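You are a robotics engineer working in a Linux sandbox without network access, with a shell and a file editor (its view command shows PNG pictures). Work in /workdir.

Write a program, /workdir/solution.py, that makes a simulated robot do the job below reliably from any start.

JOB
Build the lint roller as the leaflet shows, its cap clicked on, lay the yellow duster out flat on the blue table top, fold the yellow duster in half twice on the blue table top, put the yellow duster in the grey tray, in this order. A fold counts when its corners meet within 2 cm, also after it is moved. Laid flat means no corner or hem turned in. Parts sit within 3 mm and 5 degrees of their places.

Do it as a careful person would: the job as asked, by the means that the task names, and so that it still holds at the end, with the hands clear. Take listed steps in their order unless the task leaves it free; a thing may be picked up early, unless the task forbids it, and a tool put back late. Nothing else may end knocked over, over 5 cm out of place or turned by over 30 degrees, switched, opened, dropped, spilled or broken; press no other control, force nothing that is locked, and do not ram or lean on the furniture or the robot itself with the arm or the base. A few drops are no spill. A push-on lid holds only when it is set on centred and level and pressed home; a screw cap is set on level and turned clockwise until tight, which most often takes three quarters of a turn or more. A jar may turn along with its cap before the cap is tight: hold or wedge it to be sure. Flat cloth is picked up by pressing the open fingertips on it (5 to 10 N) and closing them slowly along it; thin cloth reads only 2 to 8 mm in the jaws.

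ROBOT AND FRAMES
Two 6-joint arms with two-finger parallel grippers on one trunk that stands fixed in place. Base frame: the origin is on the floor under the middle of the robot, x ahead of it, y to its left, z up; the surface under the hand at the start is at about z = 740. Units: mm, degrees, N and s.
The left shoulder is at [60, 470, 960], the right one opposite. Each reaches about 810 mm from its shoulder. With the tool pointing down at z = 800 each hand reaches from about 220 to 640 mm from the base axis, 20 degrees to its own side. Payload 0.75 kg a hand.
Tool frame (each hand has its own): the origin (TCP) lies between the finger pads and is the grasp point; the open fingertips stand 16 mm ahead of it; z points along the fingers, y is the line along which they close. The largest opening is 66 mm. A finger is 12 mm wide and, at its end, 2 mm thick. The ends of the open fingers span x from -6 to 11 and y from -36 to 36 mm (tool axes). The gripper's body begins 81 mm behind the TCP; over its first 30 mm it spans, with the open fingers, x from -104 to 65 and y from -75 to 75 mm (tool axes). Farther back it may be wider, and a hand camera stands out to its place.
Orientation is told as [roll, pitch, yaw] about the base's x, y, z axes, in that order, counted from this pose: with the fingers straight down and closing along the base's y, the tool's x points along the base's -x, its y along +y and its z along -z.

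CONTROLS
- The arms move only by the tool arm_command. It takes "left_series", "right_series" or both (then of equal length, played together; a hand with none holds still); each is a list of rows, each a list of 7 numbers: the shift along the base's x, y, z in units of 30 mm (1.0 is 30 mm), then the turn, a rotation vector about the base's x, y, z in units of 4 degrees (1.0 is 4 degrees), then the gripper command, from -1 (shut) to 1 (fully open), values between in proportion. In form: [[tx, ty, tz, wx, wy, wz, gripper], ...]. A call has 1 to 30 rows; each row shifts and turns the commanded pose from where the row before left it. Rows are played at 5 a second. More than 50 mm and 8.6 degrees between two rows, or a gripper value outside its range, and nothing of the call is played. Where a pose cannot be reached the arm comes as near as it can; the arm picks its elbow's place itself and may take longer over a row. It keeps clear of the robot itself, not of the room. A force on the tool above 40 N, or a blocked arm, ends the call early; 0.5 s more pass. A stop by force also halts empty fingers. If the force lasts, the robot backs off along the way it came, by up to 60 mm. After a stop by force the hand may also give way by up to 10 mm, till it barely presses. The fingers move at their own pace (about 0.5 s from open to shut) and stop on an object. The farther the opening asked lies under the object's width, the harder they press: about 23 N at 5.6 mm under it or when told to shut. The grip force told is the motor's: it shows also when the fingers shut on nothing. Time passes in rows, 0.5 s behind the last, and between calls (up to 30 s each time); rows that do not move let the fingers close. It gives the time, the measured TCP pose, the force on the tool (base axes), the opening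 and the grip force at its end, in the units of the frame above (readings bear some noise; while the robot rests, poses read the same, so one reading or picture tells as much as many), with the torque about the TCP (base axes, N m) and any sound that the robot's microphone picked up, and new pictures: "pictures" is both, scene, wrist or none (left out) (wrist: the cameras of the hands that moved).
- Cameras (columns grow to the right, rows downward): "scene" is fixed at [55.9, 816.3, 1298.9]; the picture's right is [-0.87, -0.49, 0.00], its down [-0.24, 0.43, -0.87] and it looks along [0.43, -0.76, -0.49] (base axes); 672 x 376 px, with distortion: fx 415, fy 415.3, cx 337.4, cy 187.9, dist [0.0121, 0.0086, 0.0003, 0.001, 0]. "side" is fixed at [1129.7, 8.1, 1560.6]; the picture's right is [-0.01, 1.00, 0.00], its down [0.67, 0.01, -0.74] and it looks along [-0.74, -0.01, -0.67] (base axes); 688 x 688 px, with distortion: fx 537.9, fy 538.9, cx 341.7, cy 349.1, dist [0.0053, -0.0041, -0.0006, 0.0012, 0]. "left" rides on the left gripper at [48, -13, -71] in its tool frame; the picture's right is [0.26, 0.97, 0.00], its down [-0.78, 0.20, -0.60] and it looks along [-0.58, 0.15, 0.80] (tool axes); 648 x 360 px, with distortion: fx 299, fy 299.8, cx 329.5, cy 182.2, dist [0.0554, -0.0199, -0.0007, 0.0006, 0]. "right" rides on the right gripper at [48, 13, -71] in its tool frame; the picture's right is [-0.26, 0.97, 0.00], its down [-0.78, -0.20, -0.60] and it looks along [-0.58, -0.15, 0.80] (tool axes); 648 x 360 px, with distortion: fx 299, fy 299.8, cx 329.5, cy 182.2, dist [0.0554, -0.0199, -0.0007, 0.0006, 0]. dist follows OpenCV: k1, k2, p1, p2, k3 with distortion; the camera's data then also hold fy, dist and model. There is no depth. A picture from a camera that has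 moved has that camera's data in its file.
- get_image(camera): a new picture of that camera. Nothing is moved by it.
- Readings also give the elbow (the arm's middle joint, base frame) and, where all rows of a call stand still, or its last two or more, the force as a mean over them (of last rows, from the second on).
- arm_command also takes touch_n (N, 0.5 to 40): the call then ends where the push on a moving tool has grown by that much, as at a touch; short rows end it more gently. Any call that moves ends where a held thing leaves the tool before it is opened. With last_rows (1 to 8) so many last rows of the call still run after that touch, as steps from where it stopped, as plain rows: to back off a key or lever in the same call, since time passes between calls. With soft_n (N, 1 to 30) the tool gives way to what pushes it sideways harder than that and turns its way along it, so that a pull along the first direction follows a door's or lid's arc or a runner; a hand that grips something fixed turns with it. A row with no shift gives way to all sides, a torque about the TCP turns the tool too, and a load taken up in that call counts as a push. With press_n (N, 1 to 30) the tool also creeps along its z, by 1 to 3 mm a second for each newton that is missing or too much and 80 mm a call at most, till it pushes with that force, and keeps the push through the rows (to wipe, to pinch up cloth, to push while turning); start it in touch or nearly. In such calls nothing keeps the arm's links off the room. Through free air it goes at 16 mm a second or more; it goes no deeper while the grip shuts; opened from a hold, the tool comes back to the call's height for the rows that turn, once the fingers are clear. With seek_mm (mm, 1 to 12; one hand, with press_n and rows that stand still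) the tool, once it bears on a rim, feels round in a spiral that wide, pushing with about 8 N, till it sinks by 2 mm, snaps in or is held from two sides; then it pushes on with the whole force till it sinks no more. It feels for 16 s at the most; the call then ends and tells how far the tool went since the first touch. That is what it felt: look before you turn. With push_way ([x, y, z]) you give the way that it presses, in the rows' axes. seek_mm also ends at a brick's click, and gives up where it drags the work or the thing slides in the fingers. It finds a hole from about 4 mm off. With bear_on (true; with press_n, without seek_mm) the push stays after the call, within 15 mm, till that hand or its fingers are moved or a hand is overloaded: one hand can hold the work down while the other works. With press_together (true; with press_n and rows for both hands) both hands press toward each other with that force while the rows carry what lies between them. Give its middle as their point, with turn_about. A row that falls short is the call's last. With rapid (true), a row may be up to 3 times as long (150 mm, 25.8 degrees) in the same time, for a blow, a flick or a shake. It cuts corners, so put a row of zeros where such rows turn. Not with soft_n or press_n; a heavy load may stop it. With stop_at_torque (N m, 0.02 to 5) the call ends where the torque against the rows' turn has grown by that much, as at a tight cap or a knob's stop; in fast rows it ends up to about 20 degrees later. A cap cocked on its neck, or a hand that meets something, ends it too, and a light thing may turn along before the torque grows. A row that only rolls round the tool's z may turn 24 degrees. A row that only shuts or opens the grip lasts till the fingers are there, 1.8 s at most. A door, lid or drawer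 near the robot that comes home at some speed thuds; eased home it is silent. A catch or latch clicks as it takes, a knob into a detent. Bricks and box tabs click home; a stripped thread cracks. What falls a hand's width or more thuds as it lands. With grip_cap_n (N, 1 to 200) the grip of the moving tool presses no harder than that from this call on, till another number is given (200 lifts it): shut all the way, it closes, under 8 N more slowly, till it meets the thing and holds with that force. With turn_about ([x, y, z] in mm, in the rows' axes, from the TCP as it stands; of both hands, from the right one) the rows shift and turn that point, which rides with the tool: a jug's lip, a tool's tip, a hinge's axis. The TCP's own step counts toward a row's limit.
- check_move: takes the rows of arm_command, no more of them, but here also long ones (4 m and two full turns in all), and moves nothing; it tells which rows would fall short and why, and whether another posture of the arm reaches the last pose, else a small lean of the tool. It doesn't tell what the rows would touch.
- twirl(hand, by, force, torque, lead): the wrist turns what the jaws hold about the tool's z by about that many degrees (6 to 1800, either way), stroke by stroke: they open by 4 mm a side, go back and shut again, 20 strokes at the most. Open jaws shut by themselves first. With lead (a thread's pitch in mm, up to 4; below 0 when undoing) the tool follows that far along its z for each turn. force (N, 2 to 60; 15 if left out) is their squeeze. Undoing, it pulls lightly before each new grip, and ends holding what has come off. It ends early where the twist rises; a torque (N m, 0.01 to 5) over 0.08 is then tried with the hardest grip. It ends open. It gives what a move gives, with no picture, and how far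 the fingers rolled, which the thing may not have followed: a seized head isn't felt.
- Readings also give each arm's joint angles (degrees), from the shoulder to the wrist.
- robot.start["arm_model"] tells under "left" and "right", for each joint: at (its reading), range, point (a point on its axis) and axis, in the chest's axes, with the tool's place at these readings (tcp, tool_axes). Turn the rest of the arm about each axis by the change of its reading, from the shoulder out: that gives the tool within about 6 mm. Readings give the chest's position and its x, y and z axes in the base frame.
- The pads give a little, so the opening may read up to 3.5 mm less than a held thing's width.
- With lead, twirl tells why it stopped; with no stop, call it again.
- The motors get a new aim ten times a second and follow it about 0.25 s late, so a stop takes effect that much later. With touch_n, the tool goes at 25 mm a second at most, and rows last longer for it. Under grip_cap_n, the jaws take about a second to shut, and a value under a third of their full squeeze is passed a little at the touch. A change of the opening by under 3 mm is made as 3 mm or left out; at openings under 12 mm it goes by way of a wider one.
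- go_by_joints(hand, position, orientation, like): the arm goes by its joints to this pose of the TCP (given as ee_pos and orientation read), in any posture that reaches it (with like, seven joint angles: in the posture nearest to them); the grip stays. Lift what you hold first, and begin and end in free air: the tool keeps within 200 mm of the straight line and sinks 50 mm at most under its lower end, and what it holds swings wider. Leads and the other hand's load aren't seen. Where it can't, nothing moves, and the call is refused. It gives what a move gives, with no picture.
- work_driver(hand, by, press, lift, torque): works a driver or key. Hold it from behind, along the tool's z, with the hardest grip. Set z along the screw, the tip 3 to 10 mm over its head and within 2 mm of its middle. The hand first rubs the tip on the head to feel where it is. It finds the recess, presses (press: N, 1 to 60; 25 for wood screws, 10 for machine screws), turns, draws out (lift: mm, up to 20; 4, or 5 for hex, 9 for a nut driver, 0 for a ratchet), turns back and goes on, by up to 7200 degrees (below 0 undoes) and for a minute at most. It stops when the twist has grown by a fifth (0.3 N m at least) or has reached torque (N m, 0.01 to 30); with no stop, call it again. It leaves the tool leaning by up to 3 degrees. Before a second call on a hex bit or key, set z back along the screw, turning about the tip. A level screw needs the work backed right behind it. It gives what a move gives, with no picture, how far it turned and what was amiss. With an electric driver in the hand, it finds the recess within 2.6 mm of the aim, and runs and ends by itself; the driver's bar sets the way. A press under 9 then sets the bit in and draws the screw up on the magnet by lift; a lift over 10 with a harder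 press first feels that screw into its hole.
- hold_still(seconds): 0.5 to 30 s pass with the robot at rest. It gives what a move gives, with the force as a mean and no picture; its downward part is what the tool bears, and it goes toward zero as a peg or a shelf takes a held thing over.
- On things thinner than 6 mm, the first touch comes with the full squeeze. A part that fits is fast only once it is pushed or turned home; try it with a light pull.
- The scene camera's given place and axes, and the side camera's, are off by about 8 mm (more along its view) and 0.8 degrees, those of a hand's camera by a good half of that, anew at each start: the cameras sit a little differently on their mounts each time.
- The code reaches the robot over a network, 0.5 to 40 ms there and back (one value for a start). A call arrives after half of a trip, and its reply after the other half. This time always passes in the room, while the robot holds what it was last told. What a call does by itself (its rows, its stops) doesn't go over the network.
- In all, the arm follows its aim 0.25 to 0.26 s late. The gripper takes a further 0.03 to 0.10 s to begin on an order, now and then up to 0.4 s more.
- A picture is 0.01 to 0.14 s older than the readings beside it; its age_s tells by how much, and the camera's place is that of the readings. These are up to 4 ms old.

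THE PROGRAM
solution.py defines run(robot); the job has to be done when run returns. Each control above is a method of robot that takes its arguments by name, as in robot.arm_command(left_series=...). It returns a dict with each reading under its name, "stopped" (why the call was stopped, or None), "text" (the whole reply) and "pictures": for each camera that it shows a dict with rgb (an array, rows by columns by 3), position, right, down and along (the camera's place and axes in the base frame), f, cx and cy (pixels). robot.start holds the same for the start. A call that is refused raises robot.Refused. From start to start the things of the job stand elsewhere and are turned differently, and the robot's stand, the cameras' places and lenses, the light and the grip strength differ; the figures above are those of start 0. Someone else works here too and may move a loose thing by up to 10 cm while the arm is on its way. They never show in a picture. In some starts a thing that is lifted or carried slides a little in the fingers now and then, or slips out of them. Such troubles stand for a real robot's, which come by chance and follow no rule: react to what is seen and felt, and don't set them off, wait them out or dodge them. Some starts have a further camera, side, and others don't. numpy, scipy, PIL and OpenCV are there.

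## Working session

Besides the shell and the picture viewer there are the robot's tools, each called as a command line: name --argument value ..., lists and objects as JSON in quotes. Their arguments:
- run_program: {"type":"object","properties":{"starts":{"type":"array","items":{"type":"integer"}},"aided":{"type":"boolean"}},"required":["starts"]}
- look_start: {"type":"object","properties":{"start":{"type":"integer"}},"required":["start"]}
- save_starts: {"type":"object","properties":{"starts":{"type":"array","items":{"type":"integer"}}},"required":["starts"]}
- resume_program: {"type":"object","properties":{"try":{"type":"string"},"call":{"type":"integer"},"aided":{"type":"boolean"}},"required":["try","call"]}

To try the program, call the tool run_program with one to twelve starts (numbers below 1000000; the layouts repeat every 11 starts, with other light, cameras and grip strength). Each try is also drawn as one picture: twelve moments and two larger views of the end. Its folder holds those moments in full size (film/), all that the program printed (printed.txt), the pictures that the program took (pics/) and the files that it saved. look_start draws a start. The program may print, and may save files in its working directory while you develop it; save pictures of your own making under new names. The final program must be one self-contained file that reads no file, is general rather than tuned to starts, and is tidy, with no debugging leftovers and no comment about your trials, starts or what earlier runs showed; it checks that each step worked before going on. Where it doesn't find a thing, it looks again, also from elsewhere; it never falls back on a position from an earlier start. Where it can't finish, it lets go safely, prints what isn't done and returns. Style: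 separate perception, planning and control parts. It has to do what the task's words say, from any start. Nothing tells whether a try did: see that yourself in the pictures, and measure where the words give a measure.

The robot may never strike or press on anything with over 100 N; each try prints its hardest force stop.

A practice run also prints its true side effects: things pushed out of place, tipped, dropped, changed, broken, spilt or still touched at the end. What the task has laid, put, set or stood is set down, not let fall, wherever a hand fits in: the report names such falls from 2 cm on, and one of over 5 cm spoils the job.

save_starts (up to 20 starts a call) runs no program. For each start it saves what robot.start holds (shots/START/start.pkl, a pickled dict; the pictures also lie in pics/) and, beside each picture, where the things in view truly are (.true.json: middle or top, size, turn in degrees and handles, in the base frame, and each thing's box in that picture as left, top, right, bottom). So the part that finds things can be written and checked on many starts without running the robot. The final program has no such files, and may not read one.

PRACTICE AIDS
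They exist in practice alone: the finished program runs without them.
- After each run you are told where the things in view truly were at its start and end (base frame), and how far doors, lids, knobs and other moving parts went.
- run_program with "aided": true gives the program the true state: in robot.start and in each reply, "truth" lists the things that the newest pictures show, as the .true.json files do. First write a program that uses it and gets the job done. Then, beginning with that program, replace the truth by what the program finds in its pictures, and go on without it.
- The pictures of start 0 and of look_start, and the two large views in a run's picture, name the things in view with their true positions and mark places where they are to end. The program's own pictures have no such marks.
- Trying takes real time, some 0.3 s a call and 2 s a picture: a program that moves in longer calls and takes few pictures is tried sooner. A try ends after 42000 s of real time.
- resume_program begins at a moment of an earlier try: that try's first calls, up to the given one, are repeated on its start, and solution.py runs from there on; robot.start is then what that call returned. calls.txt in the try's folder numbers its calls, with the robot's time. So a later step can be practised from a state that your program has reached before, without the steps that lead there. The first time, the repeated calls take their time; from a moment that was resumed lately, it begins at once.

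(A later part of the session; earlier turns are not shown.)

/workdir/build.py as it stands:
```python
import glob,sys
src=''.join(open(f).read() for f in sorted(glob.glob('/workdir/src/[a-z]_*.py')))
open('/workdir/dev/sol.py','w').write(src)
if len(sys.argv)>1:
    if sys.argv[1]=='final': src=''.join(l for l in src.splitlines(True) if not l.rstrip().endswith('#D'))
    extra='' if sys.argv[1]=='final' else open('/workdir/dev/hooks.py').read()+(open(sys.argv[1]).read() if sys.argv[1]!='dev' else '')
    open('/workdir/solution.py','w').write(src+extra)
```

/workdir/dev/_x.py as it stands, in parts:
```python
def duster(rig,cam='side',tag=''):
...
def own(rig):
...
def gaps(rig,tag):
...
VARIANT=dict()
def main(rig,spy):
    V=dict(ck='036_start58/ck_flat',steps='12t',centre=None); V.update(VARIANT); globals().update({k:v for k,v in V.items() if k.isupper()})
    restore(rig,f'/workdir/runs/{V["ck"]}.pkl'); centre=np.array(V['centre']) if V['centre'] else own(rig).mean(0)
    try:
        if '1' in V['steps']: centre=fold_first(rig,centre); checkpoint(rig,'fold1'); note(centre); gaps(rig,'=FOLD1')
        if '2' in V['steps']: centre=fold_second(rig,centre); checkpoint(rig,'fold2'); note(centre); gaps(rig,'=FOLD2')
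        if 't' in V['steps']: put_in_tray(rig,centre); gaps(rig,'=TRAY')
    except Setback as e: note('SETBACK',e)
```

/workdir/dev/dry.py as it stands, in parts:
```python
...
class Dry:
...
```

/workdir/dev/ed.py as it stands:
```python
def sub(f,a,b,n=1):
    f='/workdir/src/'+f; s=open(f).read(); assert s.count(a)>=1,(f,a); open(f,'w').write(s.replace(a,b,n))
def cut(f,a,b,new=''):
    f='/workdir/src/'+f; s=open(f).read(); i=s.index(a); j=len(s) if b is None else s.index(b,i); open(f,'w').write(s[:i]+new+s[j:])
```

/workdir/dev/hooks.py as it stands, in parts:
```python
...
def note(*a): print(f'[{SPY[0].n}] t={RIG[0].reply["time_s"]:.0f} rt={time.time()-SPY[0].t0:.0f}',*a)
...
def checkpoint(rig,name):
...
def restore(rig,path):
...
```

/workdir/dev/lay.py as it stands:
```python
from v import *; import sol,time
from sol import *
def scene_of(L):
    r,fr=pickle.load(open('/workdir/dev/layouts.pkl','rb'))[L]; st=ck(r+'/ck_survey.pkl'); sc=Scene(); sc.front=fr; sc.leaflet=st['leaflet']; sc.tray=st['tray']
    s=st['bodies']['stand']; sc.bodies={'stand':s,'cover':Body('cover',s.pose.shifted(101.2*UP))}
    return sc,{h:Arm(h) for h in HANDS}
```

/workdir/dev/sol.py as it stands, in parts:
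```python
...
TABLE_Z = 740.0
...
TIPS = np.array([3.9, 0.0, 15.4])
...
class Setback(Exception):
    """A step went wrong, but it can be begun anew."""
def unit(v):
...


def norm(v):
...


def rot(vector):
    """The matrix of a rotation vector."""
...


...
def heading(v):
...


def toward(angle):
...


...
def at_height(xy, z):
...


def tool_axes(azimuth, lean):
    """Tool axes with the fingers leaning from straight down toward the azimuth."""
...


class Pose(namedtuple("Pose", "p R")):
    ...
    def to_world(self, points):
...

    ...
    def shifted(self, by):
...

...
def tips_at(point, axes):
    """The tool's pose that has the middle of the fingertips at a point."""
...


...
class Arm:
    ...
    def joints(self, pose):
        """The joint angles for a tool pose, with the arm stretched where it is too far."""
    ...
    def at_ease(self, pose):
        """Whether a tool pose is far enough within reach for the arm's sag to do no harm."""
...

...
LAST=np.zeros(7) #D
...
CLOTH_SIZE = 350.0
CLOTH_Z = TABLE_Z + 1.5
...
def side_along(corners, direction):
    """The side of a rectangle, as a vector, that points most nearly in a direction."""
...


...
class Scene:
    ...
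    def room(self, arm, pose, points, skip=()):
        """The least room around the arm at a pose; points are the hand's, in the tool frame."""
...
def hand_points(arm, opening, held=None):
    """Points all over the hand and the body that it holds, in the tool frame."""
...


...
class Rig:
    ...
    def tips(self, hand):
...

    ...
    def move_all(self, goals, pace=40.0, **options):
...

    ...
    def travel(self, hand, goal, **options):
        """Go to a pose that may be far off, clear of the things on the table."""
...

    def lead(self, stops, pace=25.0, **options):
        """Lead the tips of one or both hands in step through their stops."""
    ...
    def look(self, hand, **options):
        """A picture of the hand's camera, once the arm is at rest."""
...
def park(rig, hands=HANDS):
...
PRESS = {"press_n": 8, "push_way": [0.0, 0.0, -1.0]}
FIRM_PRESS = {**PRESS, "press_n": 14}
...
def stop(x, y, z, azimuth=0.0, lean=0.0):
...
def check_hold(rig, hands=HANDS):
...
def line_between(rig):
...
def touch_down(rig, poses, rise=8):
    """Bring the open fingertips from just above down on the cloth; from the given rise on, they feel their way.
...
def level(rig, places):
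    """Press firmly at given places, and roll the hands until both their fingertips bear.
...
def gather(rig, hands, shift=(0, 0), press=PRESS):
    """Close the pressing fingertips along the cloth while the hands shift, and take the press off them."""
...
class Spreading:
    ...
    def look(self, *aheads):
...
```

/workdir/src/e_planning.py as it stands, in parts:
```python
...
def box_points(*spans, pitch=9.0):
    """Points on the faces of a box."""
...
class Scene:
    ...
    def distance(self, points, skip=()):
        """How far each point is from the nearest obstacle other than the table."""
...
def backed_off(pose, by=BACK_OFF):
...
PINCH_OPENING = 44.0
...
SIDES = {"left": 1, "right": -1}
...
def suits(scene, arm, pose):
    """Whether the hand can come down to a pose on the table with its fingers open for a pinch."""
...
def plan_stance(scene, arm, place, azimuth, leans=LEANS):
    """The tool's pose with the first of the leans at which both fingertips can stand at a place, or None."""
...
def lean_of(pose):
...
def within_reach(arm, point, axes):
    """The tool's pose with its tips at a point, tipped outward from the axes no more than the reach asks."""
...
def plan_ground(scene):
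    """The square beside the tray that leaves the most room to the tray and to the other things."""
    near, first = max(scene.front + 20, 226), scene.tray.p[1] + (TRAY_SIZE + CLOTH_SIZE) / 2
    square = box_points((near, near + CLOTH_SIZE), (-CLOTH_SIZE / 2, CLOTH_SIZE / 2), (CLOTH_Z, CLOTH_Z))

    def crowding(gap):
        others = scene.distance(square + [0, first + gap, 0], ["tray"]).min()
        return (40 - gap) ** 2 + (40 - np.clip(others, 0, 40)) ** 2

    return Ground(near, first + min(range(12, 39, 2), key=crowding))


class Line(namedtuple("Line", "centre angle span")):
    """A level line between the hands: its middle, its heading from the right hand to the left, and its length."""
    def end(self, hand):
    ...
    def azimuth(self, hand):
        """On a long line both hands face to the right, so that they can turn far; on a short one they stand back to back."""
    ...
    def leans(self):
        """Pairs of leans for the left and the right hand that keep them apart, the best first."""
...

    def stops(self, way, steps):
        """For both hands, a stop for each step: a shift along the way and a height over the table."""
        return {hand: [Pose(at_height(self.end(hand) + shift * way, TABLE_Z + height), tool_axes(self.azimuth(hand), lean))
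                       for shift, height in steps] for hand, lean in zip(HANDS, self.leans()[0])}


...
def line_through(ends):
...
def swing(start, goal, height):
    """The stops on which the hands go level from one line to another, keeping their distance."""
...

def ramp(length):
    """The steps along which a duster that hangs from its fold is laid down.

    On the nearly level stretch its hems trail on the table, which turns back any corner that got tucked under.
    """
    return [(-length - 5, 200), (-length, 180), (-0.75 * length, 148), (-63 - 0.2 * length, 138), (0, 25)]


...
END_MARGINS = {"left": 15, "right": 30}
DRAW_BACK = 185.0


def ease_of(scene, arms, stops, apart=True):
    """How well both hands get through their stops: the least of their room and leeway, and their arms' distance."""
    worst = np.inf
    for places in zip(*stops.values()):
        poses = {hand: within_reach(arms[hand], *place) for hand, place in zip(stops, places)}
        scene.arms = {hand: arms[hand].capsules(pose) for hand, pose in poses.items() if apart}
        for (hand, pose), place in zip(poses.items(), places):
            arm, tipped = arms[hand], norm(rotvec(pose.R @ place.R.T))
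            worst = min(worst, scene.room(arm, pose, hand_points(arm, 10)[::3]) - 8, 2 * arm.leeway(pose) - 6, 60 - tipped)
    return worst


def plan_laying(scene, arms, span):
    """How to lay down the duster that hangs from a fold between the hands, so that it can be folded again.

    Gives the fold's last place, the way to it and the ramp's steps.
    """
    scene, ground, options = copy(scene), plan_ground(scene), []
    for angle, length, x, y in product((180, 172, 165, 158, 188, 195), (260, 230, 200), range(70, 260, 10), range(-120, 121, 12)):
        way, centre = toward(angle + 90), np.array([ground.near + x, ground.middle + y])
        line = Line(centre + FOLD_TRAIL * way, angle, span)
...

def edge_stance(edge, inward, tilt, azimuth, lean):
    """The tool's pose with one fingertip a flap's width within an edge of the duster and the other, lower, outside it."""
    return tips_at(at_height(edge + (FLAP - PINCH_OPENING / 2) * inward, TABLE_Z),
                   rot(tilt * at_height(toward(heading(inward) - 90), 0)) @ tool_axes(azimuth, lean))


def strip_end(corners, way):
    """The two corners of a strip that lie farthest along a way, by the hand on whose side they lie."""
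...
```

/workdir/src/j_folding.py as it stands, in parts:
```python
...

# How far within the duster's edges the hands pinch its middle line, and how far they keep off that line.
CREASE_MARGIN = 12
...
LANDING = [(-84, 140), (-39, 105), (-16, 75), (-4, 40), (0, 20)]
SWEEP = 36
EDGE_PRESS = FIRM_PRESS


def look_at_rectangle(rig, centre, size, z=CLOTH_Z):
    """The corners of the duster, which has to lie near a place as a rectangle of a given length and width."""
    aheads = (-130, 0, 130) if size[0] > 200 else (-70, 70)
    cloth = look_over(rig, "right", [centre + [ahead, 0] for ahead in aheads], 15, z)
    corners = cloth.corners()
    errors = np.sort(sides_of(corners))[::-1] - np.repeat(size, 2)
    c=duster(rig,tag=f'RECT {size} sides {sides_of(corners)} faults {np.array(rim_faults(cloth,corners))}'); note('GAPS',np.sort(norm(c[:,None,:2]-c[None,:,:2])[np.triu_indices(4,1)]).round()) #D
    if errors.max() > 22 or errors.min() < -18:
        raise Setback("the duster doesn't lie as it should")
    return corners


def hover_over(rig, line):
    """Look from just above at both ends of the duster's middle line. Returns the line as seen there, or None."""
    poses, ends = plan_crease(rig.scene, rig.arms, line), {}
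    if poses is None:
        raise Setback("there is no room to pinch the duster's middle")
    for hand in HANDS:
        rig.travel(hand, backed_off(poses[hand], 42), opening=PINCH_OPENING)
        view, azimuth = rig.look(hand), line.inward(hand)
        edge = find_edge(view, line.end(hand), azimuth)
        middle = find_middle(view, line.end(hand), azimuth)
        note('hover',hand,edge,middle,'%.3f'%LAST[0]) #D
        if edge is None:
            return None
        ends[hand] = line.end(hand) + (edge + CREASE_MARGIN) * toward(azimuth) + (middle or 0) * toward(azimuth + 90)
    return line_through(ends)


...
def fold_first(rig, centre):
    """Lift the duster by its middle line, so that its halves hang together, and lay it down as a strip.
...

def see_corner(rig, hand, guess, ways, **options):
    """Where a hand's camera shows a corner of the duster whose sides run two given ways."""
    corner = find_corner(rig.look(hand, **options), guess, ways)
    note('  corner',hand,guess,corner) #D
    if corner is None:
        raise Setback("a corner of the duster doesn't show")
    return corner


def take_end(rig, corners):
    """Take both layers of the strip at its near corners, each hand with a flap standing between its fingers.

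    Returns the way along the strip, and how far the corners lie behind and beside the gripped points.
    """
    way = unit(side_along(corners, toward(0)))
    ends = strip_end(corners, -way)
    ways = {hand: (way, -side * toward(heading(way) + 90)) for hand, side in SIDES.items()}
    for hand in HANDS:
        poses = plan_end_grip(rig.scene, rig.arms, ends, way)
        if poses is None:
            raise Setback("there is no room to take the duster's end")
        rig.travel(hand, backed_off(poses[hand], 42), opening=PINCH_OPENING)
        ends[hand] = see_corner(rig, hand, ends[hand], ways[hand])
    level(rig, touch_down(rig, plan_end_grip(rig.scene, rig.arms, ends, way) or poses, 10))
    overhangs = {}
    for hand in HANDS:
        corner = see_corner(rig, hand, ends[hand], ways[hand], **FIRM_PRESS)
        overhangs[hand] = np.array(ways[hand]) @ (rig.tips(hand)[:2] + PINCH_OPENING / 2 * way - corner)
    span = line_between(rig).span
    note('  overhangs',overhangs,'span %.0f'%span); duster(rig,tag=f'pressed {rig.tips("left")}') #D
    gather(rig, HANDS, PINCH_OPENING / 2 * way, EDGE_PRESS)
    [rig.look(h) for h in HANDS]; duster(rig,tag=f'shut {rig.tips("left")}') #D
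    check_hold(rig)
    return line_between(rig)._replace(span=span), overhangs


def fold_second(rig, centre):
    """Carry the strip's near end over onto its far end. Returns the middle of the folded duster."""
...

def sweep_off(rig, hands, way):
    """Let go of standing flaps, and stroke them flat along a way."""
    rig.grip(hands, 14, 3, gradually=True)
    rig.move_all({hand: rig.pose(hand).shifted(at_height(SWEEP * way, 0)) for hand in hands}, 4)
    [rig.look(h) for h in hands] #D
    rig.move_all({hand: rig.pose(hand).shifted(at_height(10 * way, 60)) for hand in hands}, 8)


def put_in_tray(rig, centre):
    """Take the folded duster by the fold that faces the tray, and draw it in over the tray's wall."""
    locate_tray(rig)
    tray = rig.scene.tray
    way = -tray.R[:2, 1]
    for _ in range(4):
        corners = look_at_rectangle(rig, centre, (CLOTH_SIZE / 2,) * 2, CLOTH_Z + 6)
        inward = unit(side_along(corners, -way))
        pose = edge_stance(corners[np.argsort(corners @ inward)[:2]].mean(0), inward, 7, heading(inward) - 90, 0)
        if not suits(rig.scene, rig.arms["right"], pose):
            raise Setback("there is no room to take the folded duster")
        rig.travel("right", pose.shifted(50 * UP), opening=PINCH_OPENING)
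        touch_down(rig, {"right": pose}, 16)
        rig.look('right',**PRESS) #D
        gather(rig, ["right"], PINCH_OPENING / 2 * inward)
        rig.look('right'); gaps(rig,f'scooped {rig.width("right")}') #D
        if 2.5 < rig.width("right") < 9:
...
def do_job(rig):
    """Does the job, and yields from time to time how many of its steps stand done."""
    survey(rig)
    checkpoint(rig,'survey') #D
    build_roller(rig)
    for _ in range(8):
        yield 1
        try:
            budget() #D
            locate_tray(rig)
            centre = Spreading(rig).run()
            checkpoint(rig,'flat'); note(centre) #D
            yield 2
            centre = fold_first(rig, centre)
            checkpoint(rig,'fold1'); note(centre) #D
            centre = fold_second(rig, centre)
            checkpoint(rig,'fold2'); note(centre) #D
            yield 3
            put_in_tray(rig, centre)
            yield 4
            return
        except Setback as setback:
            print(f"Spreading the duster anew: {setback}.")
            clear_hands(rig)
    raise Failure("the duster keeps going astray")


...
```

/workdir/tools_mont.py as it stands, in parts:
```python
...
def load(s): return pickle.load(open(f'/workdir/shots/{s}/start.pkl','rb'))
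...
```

View /workdir/view/m.png

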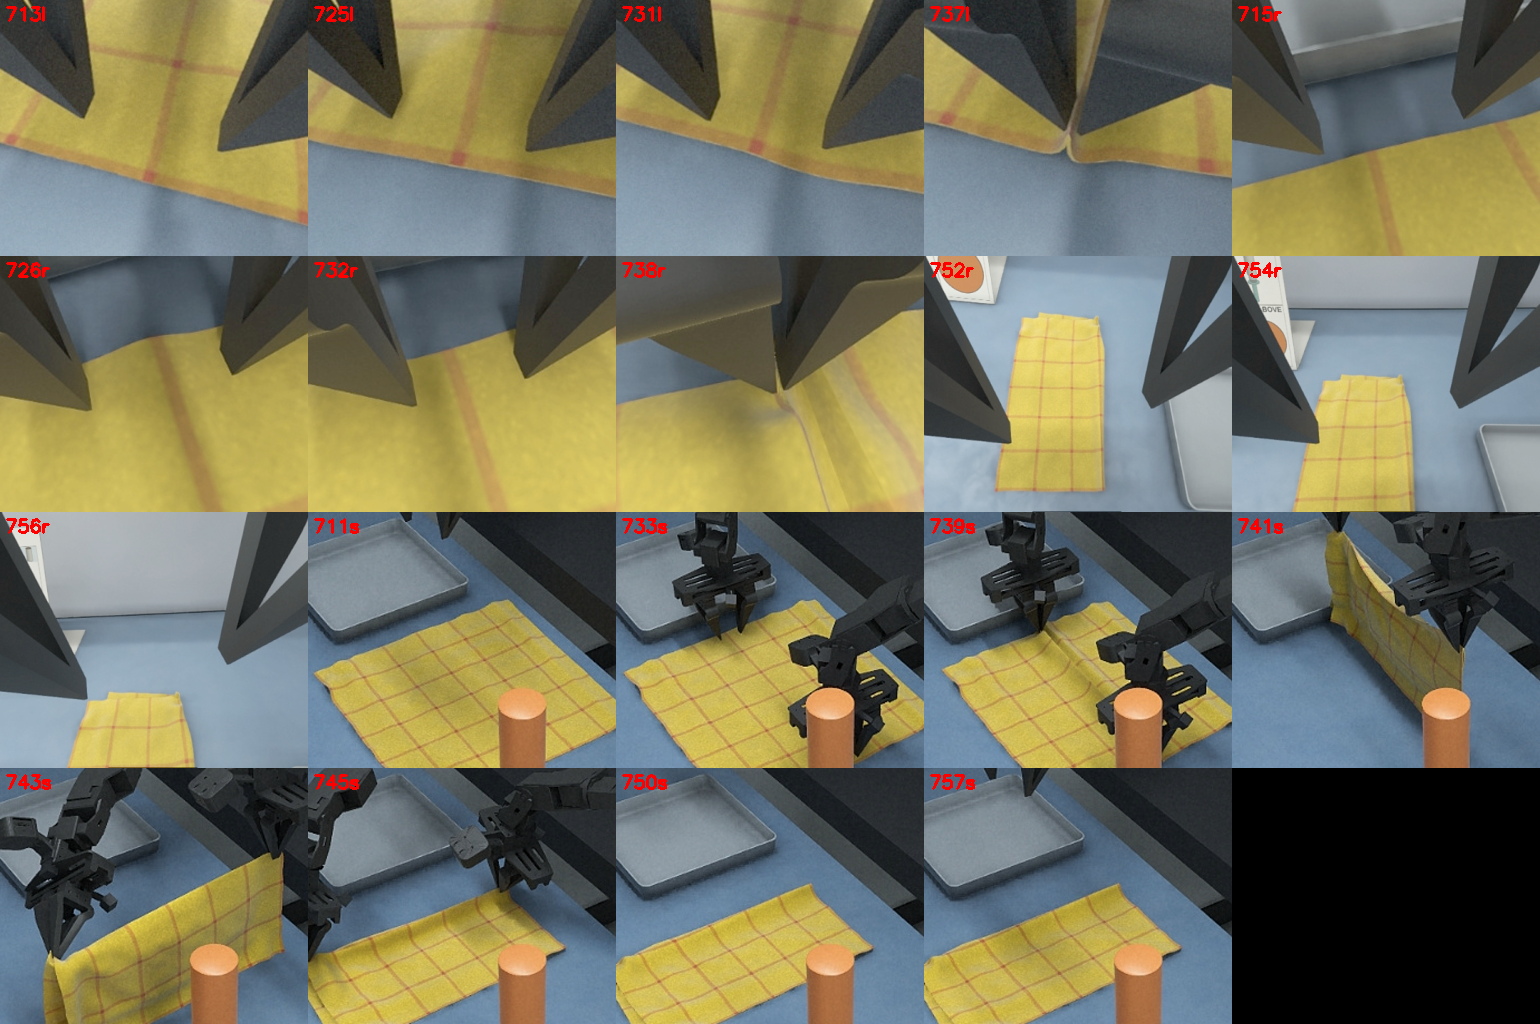

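```bash
cd /workdir && cp -r src src_bak_067 && python3 - <<'EOF'
import sys; sys.path.insert(0,'dev')
from ed import *
J='j_folding.py'; E='e_planning.py'
cut(J,"# How far within the duster's edges the hands pinch its middle","def look_at_rectangle",'''# Carried corners come to lie this much farther than their flap is long, as one layer or two take up their slack.
FLAP_GAINS = {1: 6, 2: 14}
LANDING = [(-84, 140), (-39, 105), (-16, 75), (-4, 40), (0, 20)]
SWEEP = 36
EDGE_PRESS = FIRM_PRESS


''')
cut(J,'def hover_over','def see_corner')
cut(J,'def take_end','def sweep_off','''def take_edge(rig, corners, facing, layers, margins):
    """Take the side of the duster that faces a given way at both its corners, with a flap between each hand's fingers.

    Returns the line between the hands, and for each hand the flap's length and the corner's distance to the side.
    """
    inward = unit(side_along(corners, -facing))
    ends = end_of(corners, -inward)
    ways = {hand: (inward, unit(line_through(ends).centre - ends[hand])) for hand in HANDS}

    def plan():
        poses = plan_edge_grip(rig.scene, rig.arms, ends, margins, inward, layers)
        if poses is None:
            raise Setback("there is no room to take the duster's edge")
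        return poses

    for hand in HANDS:
        rig.travel(hand, backed_off(plan()[hand], 42), opening=PINCH_OPENING)
        ends[hand] = see_corner(rig, hand, ends[hand], ways[hand])
    level(rig, touch_down(rig, plan(), 10))
    overhangs = {}
    for hand in HANDS:
        corner = see_corner(rig, hand, ends[hand], ways[hand], **FIRM_PRESS)
        overhangs[hand] = np.array(ways[hand]) @ (rig.tips(hand)[:2] + PINCH_OPENING / 2 * inward - corner)
    span = line_between(rig).span
    note('  overhangs',overhangs,'span %.0f'%span); duster(rig,tag=f'pressed {rig.tips("left")}') #D
    gather(rig, HANDS, PINCH_OPENING / 2 * inward, EDGE_PRESS)
    [rig.look(h) for h in HANDS]; duster(rig,tag=f'shut {rig.tips("left")}') #D
    check_hold(rig)
    return line_between(rig)._replace(span=span), overhangs


def fold(rig, centre, layers):
    """Carry the near edge of the duster over onto its far edge. Returns the middle of the folded duster."""
    corners = look_at_rectangle(rig, centre, (CLOTH_SIZE, CLOTH_SIZE / layers))
    line, overhangs = take_edge(rig, corners, toward(180), layers, MARGINS[layers])
    # The duster is first drawn toward the robot, which brings its far edge within easy reach.
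    way = toward(line.angle - 90)
    back = (DRAW_BACK - line.centre[0]) / way[0]
    rig.lead(line.stops(way, [(0, 45), (-15, 135), (back, 135), (back + 110, 150)]), 12)
    check_hold(rig)
    checkpoint(rig,f'upright{layers}'); note(line,overhangs); duster(rig,tag='upright') #D
    ends = {hand: line.end(hand) + (back + 267) * way + side * overhangs[hand][1] * toward(line.angle)
            for hand, side in SIDES.items()}
    for steps in (LANDING[:3], LANDING[2:3], LANDING[3:], LANDING[4:]):
        if rig.tips("left")[2] > TABLE_Z + 50:
            ends = {hand: see_corner(rig, hand, ends[hand], (-way, -side * toward(line.angle))) for hand, side in SIDES.items()}
        goal = landing_line(ends, overhangs, line.span, FLAP_GAINS[layers])
        rig.lead(goal.stops(toward(goal.angle - 90), steps), 8, rest=0)
        duster(rig,tag=f'landing {rig.tips("left")} {rig.tips("right")} {goal.end("left")} {goal.end("right")}') #D
    check_hold(rig)
    [rig.look(h) for h in HANDS] #D
    sweep_off(rig, HANDS, way)
    park(rig)
    return line_through(ends).centre - CLOTH_SIZE / 4 * way


def turn_strip(rig, centre):
    """Lift the once folded duster by its hems and lay it down pointing away from the robot. Returns its middle."""
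    corners = look_at_rectangle(rig, centre, (CLOTH_SIZE, CLOTH_SIZE / 2))
    laying = plan_laying(rig.scene, rig.arms)
    note('laying',laying,round(LAST[0])) #D
    if laying is None:
        raise Setback("there is no room to turn the duster")
    line, _ = take_edge(rig, corners, toward(0), 2, MARGINS[1])
    laid, way, (back, height) = laying._replace(span=line.span), toward(laying.angle - 90), RAMP[0]
    rig.lead(line.stops(toward(line.angle - 90), [(0, 45), (-40, 125), (-60, height)]), 12)
    check_hold(rig)
    line = line_between(rig)._replace(span=line.span)
    rig.lead(swing(line, laid._replace(centre=laid.centre + back * way), height), 20, rest=3)
    duster(rig,tag='turned') #D
    rig.lead(laid.stops(way, RAMP[1:], laying_leans(rig.arms, laid)), 10, rest=0)
    rig.lead(laid.stops(way, RAMP[-1:], laying_leans(rig.arms, laid)), 8, rest=0)
    [rig.look(h) for h in HANDS]; duster(rig,tag=f'laid {rig.tips("left")} {rig.tips("right")}') #D
    check_hold(rig)
    sweep_off(rig, HANDS, way)
    park(rig)
    return laid.centre - STRIP_TRAIL * way


''')
sub(J,'''            centre = fold_first(rig, centre)
            checkpoint(rig,'fold1'); note(centre) #D
            centre = fold_second(rig, centre)''','''            centre = fold(rig, centre, 1)
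            checkpoint(rig,'fold1'); note(centre) #D
            centre = turn_strip(rig, centre)
            checkpoint(rig,'turned'); note(centre) #D
            centre = fold(rig, centre, 2)''')
sub(J,"corners[np.argsort(corners @ inward)[:2]].mean(0), inward, 7,","corners[np.argsort(corners @ inward)[:2]].mean(0), inward, 4,")
sub(E,'''    def stops(self, way, steps):''','''    def stops(self, way, steps, leans=None):''')
sub(E,'zip(HANDS, self.leans()[0])}','zip(HANDS, leans or self.leans()[0])}')
cut(E,'def ramp(length)','def ease_of','''# The duster is carried by a flap of this width along an edge.
FLAP = 32.0
# How far from the corners the hands take an edge of the open duster and the end of the strip, whose fold is on the right.
MARGINS = {1: {"left": 15, "right": 15}, 2: {"left": 15, "right": 30}}
# The x to which the hands draw the duster's near edge before they carry it over.
DRAW_BACK = 185.0
# The steps along which the strip that hangs from its hems is laid down, and how far its middle then lies behind the hands.
RAMP = [(-165, 175), (-155, 140), (-110, 100), (-45, 55), (0, 20)]
STRIP_TRAIL = CLOTH_SIZE / 4 - FLAP - 6


''')
cut(E,'def plan_laying',None,'''def edge_stance(edge, inward, layers, azimuth, lean):
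    """The tool's pose with one fingertip on layers of the duster, a flap's width within an edge, and the other outside."""
    tilt = 1.5 * layers * at_height(toward(heading(inward) - 90), 0)
    return tips_at(at_height(edge + (FLAP - PINCH_OPENING / 2) * inward, TABLE_Z), rot(tilt) @ tool_axes(azimuth, lean))


def end_of(corners, way):
    """The two corners of a rectangle that lie farthest along a way, by the hand on whose side they lie."""
    return dict(zip(HANDS, sorted(corners[np.argsort(corners @ way)[2:]], key=lambda corner: -corner[1])))


def grip_line(ends, margins):
    """The line between the points at which the hands take an edge with given ends."""
    along = toward(line_through(ends).angle)
    return line_through({hand: ends[hand] - side * margins[hand] * along for hand, side in SIDES.items()})


def plan_edge_grip(scene, arms, ends, margins, inward, layers):
    """The poses in which both hands can take an edge of the duster near its ends, or None."""
    scene, line = copy(scene), grip_line(ends, margins)
    scene.arms = {}

    @cache
    def stance(hand, lean):
        pose = edge_stance(line.end(hand), inward, layers, line.azimuth(hand), lean)
        return pose if suits(scene, arms[hand], pose) else None

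    return next(({hand: stance(hand, lean) for hand, lean in zip(HANDS, leans)} for leans in line.leans()
                 if all(map(stance, HANDS, leans))), None)


def landing_line(ends, overhangs, span, gain):
    """Where to set down a carried edge so that its corners come to lie on the ends of the far edge."""
    way = toward(line_through(ends).angle - 90)
    line = line_through({hand: ends[hand] - (overhangs[hand][0] + gain) * way for hand in HANDS})
    # Where the right end is a fold, only the corners on the left have to meet.
    spare = line.span - span - overhangs["left"][1] - overhangs["right"][1]
    inset = overhangs["left"][1] + (spare / 2 if span > CLOTH_SIZE / 2 else 0)
    return Line(line.end("left") - (inset + span / 2) * toward(line.angle), line.angle, span)


def can_fold_strip(scene, arms, centre, way):
    """Whether a strip that lies along a way, give or take a little, can be taken at its near end and carried over."""
    across = toward(heading(way) + 90)
    for miss in product((-7, 7), repeat=2):
        ends = {hand: centre + miss - CLOTH_SIZE / 2 * way + side * CLOTH_SIZE / 4 * across for hand, side in SIDES.items()}
        if plan_edge_grip(scene, arms, ends, MARGINS[2], way, 2) is None:
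            return False
    line = grip_line(ends, MARGINS[2])
    back = (DRAW_BACK - line.centre[0]) / way[0]
    return ease_of(copy(scene), arms, line.stops(way, [(back, 135), (back + 230, 20)]), False) > 0


def laying_leans(arms, line):
    """The least leans at which the hands reach the ends of a line on the table with level fingertips."""
    return [next((lean for lean in range(0, 45, 4) if arms[hand].at_ease(tips_at(
        at_height(line.end(hand), TABLE_Z + 20), tool_axes(line.azimuth(hand), lean)))), 45) for hand in HANDS]


def plan_laying(scene, arms):
    """The line on which the hands are to set down the hems of the turned strip, so that it can be folded again."""
    scene, options = copy(scene), []
    for angle, x, y in product(range(156, 197, 6), range(410, 470, 6), range(-200, -40, 8)):
        way, centre = toward(angle - 90), np.array([x, y])
        line = Line(centre + STRIP_TRAIL * way, angle, CLOTH_SIZE - sum(MARGINS[1].values()))
        cloth = centre + np.array([a * way + b * CLOTH_SIZE / 2 * toward(angle)
                                   for a in (-105, 0, 90) for b in np.linspace(-1, 1, 7)])
        gap = min(scene.distance(np.insert(cloth, 2, CLOTH_Z, 1)).min(), cloth[:, 0].min() - scene.front + 15)
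        strain = sum(max(norm(line.end(hand) + shift * way - arms[hand].shoulder[:2]) - reach, 0) ** 2
                     for hand in HANDS for shift, reach in ((0, 620), (RAMP[0][0], 680)))
        if gap > 0:
            options.append((strain / 400 + max(25 - gap, 0) ** 2 / 8 + 0.3 * abs(angle - 180), line, way))
    best, tried = (-np.inf, None), 0
    for _, line, way in sorted(options, key=lambda option: option[0]):
        scene.arms = {}
        if can_fold_strip(scene, arms, line.centre - STRIP_TRAIL * way, toward(line.angle + 180)):
            ease = ease_of(scene, arms, line.stops(way, RAMP + [(SWEEP, 20)], laying_leans(arms, line)))
            best, tried = max(best, (ease, line), key=lambda pair: pair[0]), tried + 1
        if best[0] > 0 or tried > 40:
            break
    LAST[0]=max(best[0],-999) #D
    return best[1]
''')
sub(J,'SWEEP = 36\n','')
sub(E,'DRAW_BACK = 185.0\n','DRAW_BACK = 185.0\n# A flap is stroked flat over this length.\nSWEEP = 36.0\n')
EOF
cat > dev/x_n1.py <<'EOF'
def main(rig,spy):
    V=dict(ck='036_start58/ck_flat',steps='1u2t',centre=None); V.update(VARIANT); globals().update({k:v for k,v in V.items() if k.isupper()})
    restore(rig,f'/workdir/runs/{V["ck"]}.pkl'); centre=np.array(V['centre']) if V['centre'] else own(rig).mean(0)
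    try:
        if 'p' in V['steps']:
            # push the flat duster forward by pinching its far part
            c=own(rig); ends=end_of(c,toward(0)); line=line_through({h:ends[h]+[-120,-14*SIDES[h]] for h in HANDS})
            poses={h:plan_stance(rig.scene,rig.arms[h],line.end(h),-90) for h in HANDS}
            for h in HANDS: rig.travel(h,backed_off(poses[h],42),opening=PINCH_OPENING)
            touch_down(rig,poses); rig.move_all({h:rig.pose(h).shifted([V.get('push',34),0,0]) for h in HANDS},4,**PRESS)
            rig.move_all({h:backed_off(rig.pose(h),60) for h in HANDS},10); park(rig); checkpoint(rig,'flat'); centre=duster(rig,tag='pushed')[:,:2].mean(0)
        if '1' in V['steps']: centre=fold(rig,centre,1); checkpoint(rig,'fold1'); note(centre); gaps(rig,'=FOLD1')
        if 'u' in V['steps']: centre=turn_strip(rig,centre); checkpoint(rig,'turned'); note(centre); gaps(rig,'=TURNED')
        if '2' in V['steps']: centre=fold(rig,centre,2); checkpoint(rig,'fold2'); note(centre); gaps(rig,'=FOLD2')
        if 't' in V['steps']: put_in_tray(rig,centre); gaps(rig,'=TRAY')
    except Setback as e: note('SETBACK',e)
EOF
cat dev/dry2.py | head -30; python3 - <<'EOF'
import pickle
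d=pickle.load(open('/workdir/dev/layouts.pkl','rb')); print(type(d)); 
for k in (d if isinstance(d,dict) else range(len(d))): print(k, {a:(b if a in('front',) else None) for a,b in d[k].items()} if isinstance(d[k],dict) else d[k])
EOF
```

```text
from dry import *
import sys
sol.note=lambda *a:None
for L in map(int,sys.argv[1:]):
    d=Dry(L); sp=Spreading(d); print('L',L,'ground',round(sp.near),round(sp.middle),'gap',round(sp.middle-175-d.scene.tray.p[1]-125)); t0=time.time()
    def at(by,span):
        sp.by_hem=by; turn=90 if by else 25; d.p={h:within_reach(d.arms[h],*stop(sp.near+150,sp.middle+SIDES[h]*span/2,1130,-SIDES[h]*turn)) for h in HANDS}
    for span in (230,370):
        at(False,span); d.tag=f'tail{span}'; slack=np.clip(span-60,220,280); sp.both((350, 375, span), (320, 290, span), (195, 135, span), (90, 60, slack), (34, 18, slack))
    for by,span in ((False,300),(True,330),(True,230)):
        at(by,span); d.tag=f'free{by},{span}'; sp.both((-5, 355, span), (10, 335, span), (110, 295, span), (190, 262, span), (290, 165, span),(280, 100, 250), (260, 22, 250))
    span=330; at(True,span); d.tag='flat'; sp.both((400, 345, span), (392, 322, span), (340, 285, span), (215, 140, span), (120, 58, span), (56, 14, span),(32,0,span))
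    def can_fold(scene, line, way):
        second = middle_line(line.centre - FOLD_TRAIL * way, SECOND_FOLD.width * way, SECOND_FOLD.margin)
        return all(plan_crease(scene, d.arms, second._replace(centre=second.centre + by * way)) for by in (-8, 8))
    def can_scoop(scene, line, way):
        return all(plan_scoop(scene, d.arms["right"], line.centre + by * way, -way) for by in (0, 35))
    centre,along=np.array([sp.near+178,sp.middle]),toward(90)
    for fold,then in ((FIRST_FOLD,can_fold),(SECOND_FOLD,can_scoop)):
        line=middle_line(centre,(fold.width+2)*along,fold.margin); P=plan_crease(d.scene,d.arms,line)
        r=plan_laying(d.scene,d.arms,line.span,fold.turns,then)
        print('  fold',fold.layers,line.centre,P and [round(lean_of(p)) for p in P.values()],r and (r[0].centre,r[0].angle,r[2][1][0]),round(LAST[0]),'%.1fs'%(time.time()-t0))
        if not(P and r): break
        laid,way,FOLD_STEPS=r; d.p=dict(P); back,height=FOLD_STEPS[0]; d.tag='lift'; d.lead(line.stops(way,[(0,60),(0,height)])); d.tag='swing'; d.lead(swing(line,laid._replace(centre=laid.centre+back*way),height)); d.tag='lay'; d.lead(laid.stops(way,FOLD_STEPS[1:])); print('     tilts',[[round(lean_of(within_reach(d.arms[h],*s))) for s in ss] for h,ss in laid.stops(way,FOLD_STEPS[1:]).items()])
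        centre,along=laid.centre-FOLD_TRAIL*way,way
    else:
        d.p=dict(PARKED); d.scene.arms={}; arm=d.arms['right']
        place=np.array([sp.near + 115, d.scene.tray.p[1] + TRAY_SIZE / 2 + 85]); T=d.scene.tray.p[:2]
        for k,(edge,inward,pl,steps) in enumerate(((laid.centre+20*way,-way,place,ramp(260)),(place+[0,-28],toward(90),T+[0,-75],[(-290, 205), (-265, 175), (-145, 120), (-25, 60), (0, 28)]))):
            p=plan_scoop(d.scene,arm,edge,inward)
<class 'dict'>
6 ('017_start39', np.float64(178.0))
5 ('017_start38', np.float64(174.0))
4 ('017_start37', np.float64(198.0))
3 ('017_start36', np.float64(190.0))
2 ('017_start35', np.float64(244.0))
1 ('017_start34', np.float64(240.0))
0 ('017_start33', np.float64(194.0))
10 ('017_start32', np.float64(200.0))
9 ('016_start31', np.float64(198.0))
8 ('016_start30', np.float64(194.0))
7 ('016_start29', np.float64(196.0))
```

```bash
cd /workdir && cat dev/dry.py && cat > dev/dry3.py <<'EOF'
from dry import *
import sys
sol.note=lambda *a:None
for L in map(int,sys.argv[1:]):
    d=Dry(L); g=plan_ground(d.scene); t0=time.time(); sc=d.scene
    sq=box_points((g.near,g.near+350),(g.middle-175,g.middle+175),(CLOTH_Z,CLOTH_Z))
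    print('L',L,'front',sc.front,'ground',round(g.near),round(g.middle),'traygap',round(g.middle-175-sc.tray.p[1]-125),'others',round(sc.distance(sq,['tray']).min()))
    for name,x,inward,layers in (('near',g.near,toward(0),1),('near-8',g.near-8,toward(0),1),('hem',452,toward(180),2)):
        ends={h:np.array([x,g.middle+175*s]) for h,s in SIDES.items()}; P=plan_edge_grip(sc,d.arms,ends,MARGINS[1],inward,layers)
        print('  ',name,P and [round(lean_of(p)) for p in P.values()],end='')
    line=Line(np.array([0.,g.middle]),90,320); print('  carry ease',round(ease_of(copy(sc),d.arms,line.stops(toward(0),[(185,135),(295,150),(415,20),(455,20)]))))
    laid=plan_laying(sc,d.arms); print('   laying',laid and (laid.centre.round(),laid.angle,laying_leans(d.arms,laid)),round(LAST[0]),'%.1fs'%(time.time()-t0))
    if laid:
        way=toward(laid.angle-90); print('   tilts',[[round(lean_of(within_reach(d.arms[h],*s))) for s in ss] for h,ss in laid.stops(way,RAMP,laying_leans(d.arms,laid)).items()],'swing ease',round(ease_of(copy(sc),d.arms,swing(Line(np.array([380.,g.middle]),90,320),laid._replace(centre=laid.centre+RAMP[0][0]*way),175))))
EOF
sed -i 's/near, first = max(scene.front + 20, 226),/near, first = max(scene.front + 12, 254),/' src/e_planning.py; python3 build.py && cd dev && python3 dry3.py 0 1 2 3 4 5 6 7 8 9 10
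```

```text
from lay import *
import sol
class Dry:
    def __init__(s,L):
        s.scene,s.arms=scene_of(L); s.p={h:PARKED[h] for h in HANDS}; s.openings=dict.fromkeys(HANDS,0.); s.out=[]
    def pose(s,h): return s.p[h]
    def tips(s,h): return s.p[h].to_world(TIPS)
    def width(s,h): return 2
    def lead(s,stops,pace=25,**k):
        paths=plan_lead(s.arms,s.p,stops,pace); w={h:[(999,()),(999,()),(0,())] for h in paths}
        for i,ps in enumerate(zip(*paths.values())):
            s.p.update(zip(paths,ps)); s.scene.arms={h:s.arms[h].capsules(s.p[h]) for h in HANDS}
            for h in paths:
                p=s.p[h]; t=tuple(int(x) for x in s.tips(h)); w[h]=[min(w[h][0],(round(s.scene.room(s.arms[h],p,hand_points(s.arms[h],4))),t)),min(w[h][1],(round(s.arms[h].leeway(p)),t)),max(w[h][2],(round(lean_of(p)),t))]
        bad={h:x for h,x in w.items() if (x[0][0]<12 and s.tag[:6]!='relay1' and x[0][1][2]>741) or x[1][0]<2}
        if bad: print('   ',s.tag,bad)
if __name__=='__main__':
  for L in (0,1,4,5,6,7,8):
    print('L',L); d=Dry(L); sp=Spreading(d)
    def at(turn,span):
        sp.turn=turn; d.p={h:within_reach(d.arms[h],*stop(sp.near+150,sp.middle+SIDES[h]*span/2,1130,-SIDES[h]*turn)) for h in HANDS}
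    for span in (230,370):
        at(25,span); d.tag=f'tail{span}'; slack=np.clip(span-60,220,280); sp.both((350, 375, span), (320, 290, span), (195, 135, span), (90, 60, slack), (20, 18, slack))
    for turn,span in ((25,300),(90,330),(90,230)):
        at(turn,span); d.tag=f'free{turn},{span}'; sp.both((20, 380, span), (15, 320, span), (70, 275, span), (235, 165, span), (215, 100, 250), (200, 22, 250))
    span=326; at(90,span); d.tag='flat'; sp.both((365, 345, span), (385, 305, span), (335, 262, span), (215, 130, span), (120, 55, span), (56, 14, span),(32,0,span))
L 0 front 194.0 ground 254 -48 traygap 38 others 38
   near [2, 2]   near-8 None   hem [3, 3]  carry ease 22
   laying (array([469., -47.]), 174, [0, 45]) -28 5.5s
   tilts [[39, 35, 22, 5, 0], [45, 45, 45, 45, 50]] swing ease 21
L 1 front 240.0 ground 254 0 traygap 38 others 61
   near [2, 2]   near-8 None   hem [3, 3]  carry ease 14
   laying (array([469., -47.]), 174, [0, 45]) -28 4.7s
   tilts [[39, 35, 22, 5, 0], [45, 45, 45, 45, 50]] swing ease 21
L 2 front 244.0 ground 256 -58 traygap 32 others 32
   near [2, 2]   near-8 None   hem [3, 3]  carry ease 20
   laying (array([469., -47.]), 174, [0, 45]) -28 4.4s
   tilts [[39, 35, 22, 5, 0], [45, 45, 45, 45, 50]] swing ease 21
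L 3 front 190.0 ground 254 -56 traygap 38 others 49
   near [2, 2]   near-8 None   hem [3, 3]  carry ease 23
   laying (array([469., -47.]), 174, [0, 45]) -28 5.5s
   tilts [[39, 35, 22, 5, 0], [45, 45, 45, 45, 50]] swing ease 21
L 4 front 198.0 ground 254 0 traygap 38 others -22
   near [2, 2]   near-8 None   hem [3, 3]  carry ease 14
   laying (array([469., -47.]), 174, [0, 45]) -28 4.9s
   tilts [[39, 35, 22, 5, 0], [45, 45, 45, 45, 50]] swing ease 21
L 5 front 174.0 ground 254 -30 traygap 12 others 13
   near [2, 2]   near-8 None   hem [3, 3]  carry ease 7
   laying (array([469., -47.]), 174, [0, 45]) -28 4.6s
   tilts [[39, 35, 22, 5, 0], [45, 45, 45, 45, 50]] swing ease 21
L 6 front 178.0 ground 254 -56 traygap 34 others 14
   near [2, 2]   near-8 None   hem [3, 3]  carry ease 22
   laying (array([469., -47.]), 174, [0, 45]) -28 5.5s
   tilts [[39, 35, 22, 5, 0], [45, 45, 45, 45, 50]] swing ease 21
L 7 front 196.0 ground 254 -152 traygap 38 others -6
   near [2, 6]   near-8 None   hem [12, 3]  carry ease 3
   laying None -999 2.0s
L 8 front 194.0 ground 254 -100 traygap 38 others 65
   near [2, 2]   near-8 None   hem [3, 3]  carry ease 10
   laying (array([469., -47.]), 174, [0, 45]) -28 6.1s
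   tilts [[39, 35, 22, 5, 0], [45, 45, 45, 45, 50]] swing ease 21
L 9 front 198.0 ground 254 -104 traygap 38 others 14
   near [2, 2]   near-8 None   hem [3, 3]  carry ease 8
   laying (array([440., -22.]), 180, [0, 45]) -29 4.7s
   tilts [[36, 32, 18, 1, 0], [45, 45, 45, 45, 50]] swing ease 24
L 10 front 200.0 ground 254 -62 traygap 20 others 19
   near [2, 2]   near-8 None   hem [3, 3]  carry ease 15
   laying (array([469., -47.]), 174, [0, 45]) -28 5.0s
   tilts [[39, 35, 22, 5, 0], [45, 45, 45, 45, 50]] swing ease 21
```

```bash
cd /workdir/dev && cat > t51.py <<'EOF'
from dry import *
d=Dry(3)
for h,x in (('right',560),('right',585),('left',245),('left',270)):
  for y,z in ((-60,20),(-100,55),(-165,100),(-215,150)):
    out=[]
    for lean in ((24,32,40) if h=='right' else (-10,0,10)):
        p=within_reach(d.arms[h],*stop(x,y,740+z,0,lean)); out.append((round(lean_of(p)),d.arms[h].joints(p)[2:].round().astype(int).tolist(),round(d.scene.room(d.arms[h],p,hand_points(d.arms[h],10)))))
    print(h,x,y,z,out)
EOF
python3 t51.py
```

```text
right 560 -60 20 [(25, [44, -20, 57, 53], 38), (32, [53, -31, 48, 64], 37), (40, [61, -46, 42, 78], 37)]
right 560 -100 55 [(24, [57, -20, 53, 51], 73), (32, [66, -31, 44, 62], 72), (40, [73, -47, 39, 78], 72)]
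right 560 -165 100 [(24, [72, -18, 49, 46], 89), (32, [81, -30, 40, 58], 87), (40, [87, -47, 34, 75], 85)]
right 560 -215 150 [(24, [79, -16, 51, 39], 118), (32, [87, -26, 41, 49], 117), (40, [94, -42, 33, 65], 117)]
right 585 -60 20 [(29, [44, -22, 51, 55], 37), (32, [44, -29, 51, 59], 37), (40, [53, -42, 44, 72], 37)]
right 585 -100 55 [(24, [47, -18, 58, 47], 73), (32, [58, -29, 47, 58], 72), (40, [66, -44, 40, 72], 72)]
right 585 -165 100 [(24, [64, -17, 53, 43], 89), (32, [74, -28, 42, 53], 87), (40, [81, -44, 35, 69], 85)]
right 585 -215 150 [(24, [71, -15, 54, 37], 118), (32, [80, -24, 43, 46], 117), (40, [88, -39, 34, 60], 117)]
left 245 -60 20 [(10, [47, 9, 77, 64], 23), (0, [55, 0, 70, 70], 13), (10, [60, -11, 64, 79], 1)]
left 245 -100 55 [(11, [44, 10, 73, 65], 48), (6, [44, 0, 73, 72], 39), (11, [44, -10, 73, 78], 31)]
left 245 -165 100 [(26, [44, 13, 58, 63], 45), (24, [44, 0, 58, 73], 39), (26, [44, -13, 58, 83], 35)]
left 245 -215 150 [(41, [44, 18, 44, 59], 59), (40, [44, 0, 44, 74], 58), (41, [44, -17, 44, 89], 57)]
left 270 -60 20 [(10, [44, 9, 78, 62], 39), (0, [50, 0, 72, 68], 31), (10, [57, -10, 65, 76], 15)]
left 270 -100 55 [(12, [44, 11, 71, 62], 52), (8, [44, 0, 71, 69], 45), (12, [44, -10, 71, 76], 34)]
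left 270 -165 100 [(28, [44, 14, 56, 60], 67), (26, [44, 0, 55, 71], 58), (28, [44, -13, 56, 82], 50)]
left 270 -215 150 [(43, [44, 19, 42, 56], 70), (42, [44, 0, 41, 72], 69), (43, [44, -18, 42, 88], 66)]
```

```bash
cd /workdir && python3 - <<'EOF'
import sys; sys.path.insert(0,'dev')
from ed import *
J='j_folding.py'; E='e_planning.py'
sub(E,'max(scene.front + 12, 254)','max(scene.front + 20, 226)')
cut(E,'def edge_stance','def end_of','''def edge_stance(edge, inward, tilt, azimuth, lean):
    """The tool's pose with one fingertip a flap's width within an edge of the duster and the other, lower by a tilt, outside."""
    return tips_at(at_height(edge + (FLAP - PINCH_OPENING / 2) * inward, TABLE_Z + PINCH_OPENING / 2 * toward(max(-tilt, 0))[1]),
                   rot(tilt * at_height(toward(heading(inward) - 90), 0)) @ tool_axes(azimuth, lean))


''')
cut(E,'def plan_edge_grip','def landing_line','''def plan_edge_grip(scene, arms, ends, margins, inward, layers):
    """The first and the last poses in which both hands take an edge of the duster near its ends, or None.

    Close to the robot's base, the hands tip away from it and push the edge ahead with their inner fingertips.
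    """
    scene, line = copy(scene), grip_line(ends, margins)
    scene.arms = {}
    push = max(NEAREST_EDGE - min(line.end(hand)[0] for hand in HANDS), 0)

    @cache
    def stances(hand, lean):
        last = edge_stance(line.end(hand) + push * inward, inward, 1.5 * layers, line.azimuth(hand), lean)
        first = edge_stance(line.end(hand), inward, min(1.5 * layers - 0.4 * push, 1.5 * layers), line.azimuth(hand), lean)
        return (first, last) if all(suits(scene, arms[hand], pose) for pose in (first, last)) else None

    for leans in line.leans():
        if all(map(stances, HANDS, leans)):
            return [dict(zip(HANDS, poses)) for poses in zip(*map(stances, HANDS, leans))]
    return None


''')
sub(E,'# The x to which the hands draw',"# The least x at which an edge can be taken with level fingertips.\nNEAREST_EDGE = 258.0\n# The x to which the hands draw")
sub(E,'range(410, 470, 6)','range(400, 470, 6)')
sub(E,'def can_fold_strip(scene, arms, centre, way):','def can_fold_strip(scene, arms, centre, way):')
sub(J,'backed_off(plan()[hand], 42)','backed_off(plan()[0][hand], 42)')
sub(J,'''    level(rig, touch_down(rig, plan(), 10))
''','''    firsts, lasts = plan()
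    places = touch_down(rig, firsts, 10)
    pushes = {hand: at_height(lasts[hand].to_world(TIPS) - firsts[hand].to_world(TIPS), 0) for hand in HANDS}
    if norm(pushes["left"]) > 0.5:
        duster(rig,tag=f'pinned {rig.tips("left")}') #D
        rig.move_all({hand: tips_at(rig.tips(hand) + pushes[hand], lasts[hand].R) for hand in HANDS}, 4, **PRESS)
    level(rig, {hand: places[hand] + pushes[hand] for hand in HANDS})
''')
sub(J,'''        corner = see_corner(rig, hand, ends[hand], ways[hand], **FIRM_PRESS)''','''        corner = see_corner(rig, hand, ends[hand] + pushes[hand][:2], ways[hand], **FIRM_PRESS)''')
sub(J,'.mean(0), inward, 4,','.mean(0), inward, 7,')
EOF
sed -i "s/for p in P.values()\],end/for Q in P for p in Q.values()],end/" dev/dry3.py; python3 build.py && cd dev && python3 dry3.py 0 1 2 3 4 5 6 7 8 9 10
```

```text
L 0 front 194.0 ground 226 -48 traygap 38 others 49
   near [11, 11, 2, 2]   near-8 [15, 15, 2, 2]   hem [3, 3, 3, 3]  carry ease 22
   laying (array([453., -31.]), 174, [0, 45]) -27 8.9s
   tilts [[34, 29, 16, 0, 0], [45, 45, 45, 45, 50]] swing ease 26
L 1 front 240.0 ground 260 0 traygap 38 others 56
   near [2, 2, 2, 2]   near-8 [1, 1, 2, 2]   hem [3, 3, 3, 3]  carry ease 14
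   laying (array([453., -31.]), 174, [0, 45]) -27 5.6s
   tilts [[34, 29, 16, 0, 0], [45, 45, 45, 45, 50]] swing ease 26
L 2 front 244.0 ground 264 -58 traygap 32 others 32
   near [2, 2, 2, 2]   near-8 [1, 1, 2, 2]   hem [3, 3, 3, 3]  carry ease 20
   laying (array([453., -31.]), 174, [0, 45]) -27 6.2s
   tilts [[34, 29, 16, 0, 0], [45, 45, 45, 45, 50]] swing ease 26
L 3 front 190.0 ground 226 -56 traygap 38 others 49
   near [11, 11, 2, 2]   near-8 [15, 15, 2, 2]   hem [3, 3, 3, 3]  carry ease 23
   laying (array([453., -31.]), 174, [0, 45]) -27 9.8s
   tilts [[34, 29, 16, 0, 0], [45, 45, 45, 45, 50]] swing ease 26
L 4 front 198.0 ground 226 0 traygap 38 others -3
   near [11, 11, 2, 2]   near-8 [15, 15, 2, 2]   hem [3, 3, 3, 3]  carry ease 14
   laying (array([453., -31.]), 174, [0, 45]) -27 6.9s
   tilts [[34, 29, 16, 0, 0], [45, 45, 45, 45, 50]] swing ease 26
L 5 front 174.0 ground 226 -28 traygap 14 others 15
   near [11, 11, 2, 2]   near-8 [15, 15, 2, 2]   hem [3, 3, 3, 3]  carry ease 9
   laying (array([453., -31.]), 174, [0, 45]) -27 7.4s
   tilts [[34, 29, 16, 0, 0], [45, 45, 45, 45, 50]] swing ease 26
L 6 front 178.0 ground 226 -52 traygap 38 others 35
   near [11, 11, 2, 2]   near-8 [15, 15, 2, 2]   hem [3, 3, 3, 3]  carry ease 20
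   laying (array([453., -31.]), 174, [0, 45]) -27 9.6s
   tilts [[34, 29, 16, 0, 0], [45, 45, 45, 45, 50]] swing ease 26
L 7 front 196.0 ground 226 -152 traygap 38 others 17
   near [11, 11, 2, 2]   near-8 [15, 15, 2, 2]   hem [12, 3, 12, 3]  carry ease 3
   laying None -999 5.4s
L 8 front 194.0 ground 226 -100 traygap 38 others 49
   near [11, 11, 2, 2]   near-8 [15, 15, 2, 2]   hem [3, 3, 3, 3]  carry ease 10
   laying (array([453., -31.]), 174, [0, 45]) -27 11.9s
   tilts [[34, 29, 16, 0, 0], [45, 45, 45, 45, 50]] swing ease 26
L 9 front 198.0 ground 226 -104 traygap 38 others 36
   near [11, 11, 2, 2]   near-8 [15, 15, 2, 2]   hem [3, 3, 3, 3]  carry ease 8
   laying (array([430., -14.]), 180, [0, 45]) -29 11.4s
   tilts [[33, 29, 15, 0, 0], [45, 45, 45, 45, 49]] swing ease 27
L 10 front 200.0 ground 226 -60 traygap 22 others 22
   near [11, 11, 2, 2]   near-8 [15, 15, 2, 2]   hem [3, 3, 3, 3]  carry ease 17
   laying (array([453., -31.]), 174, [0, 45]) -27 8.5s
   tilts [[34, 29, 16, 0, 0], [45, 45, 45, 45, 50]] swing ease 26
```

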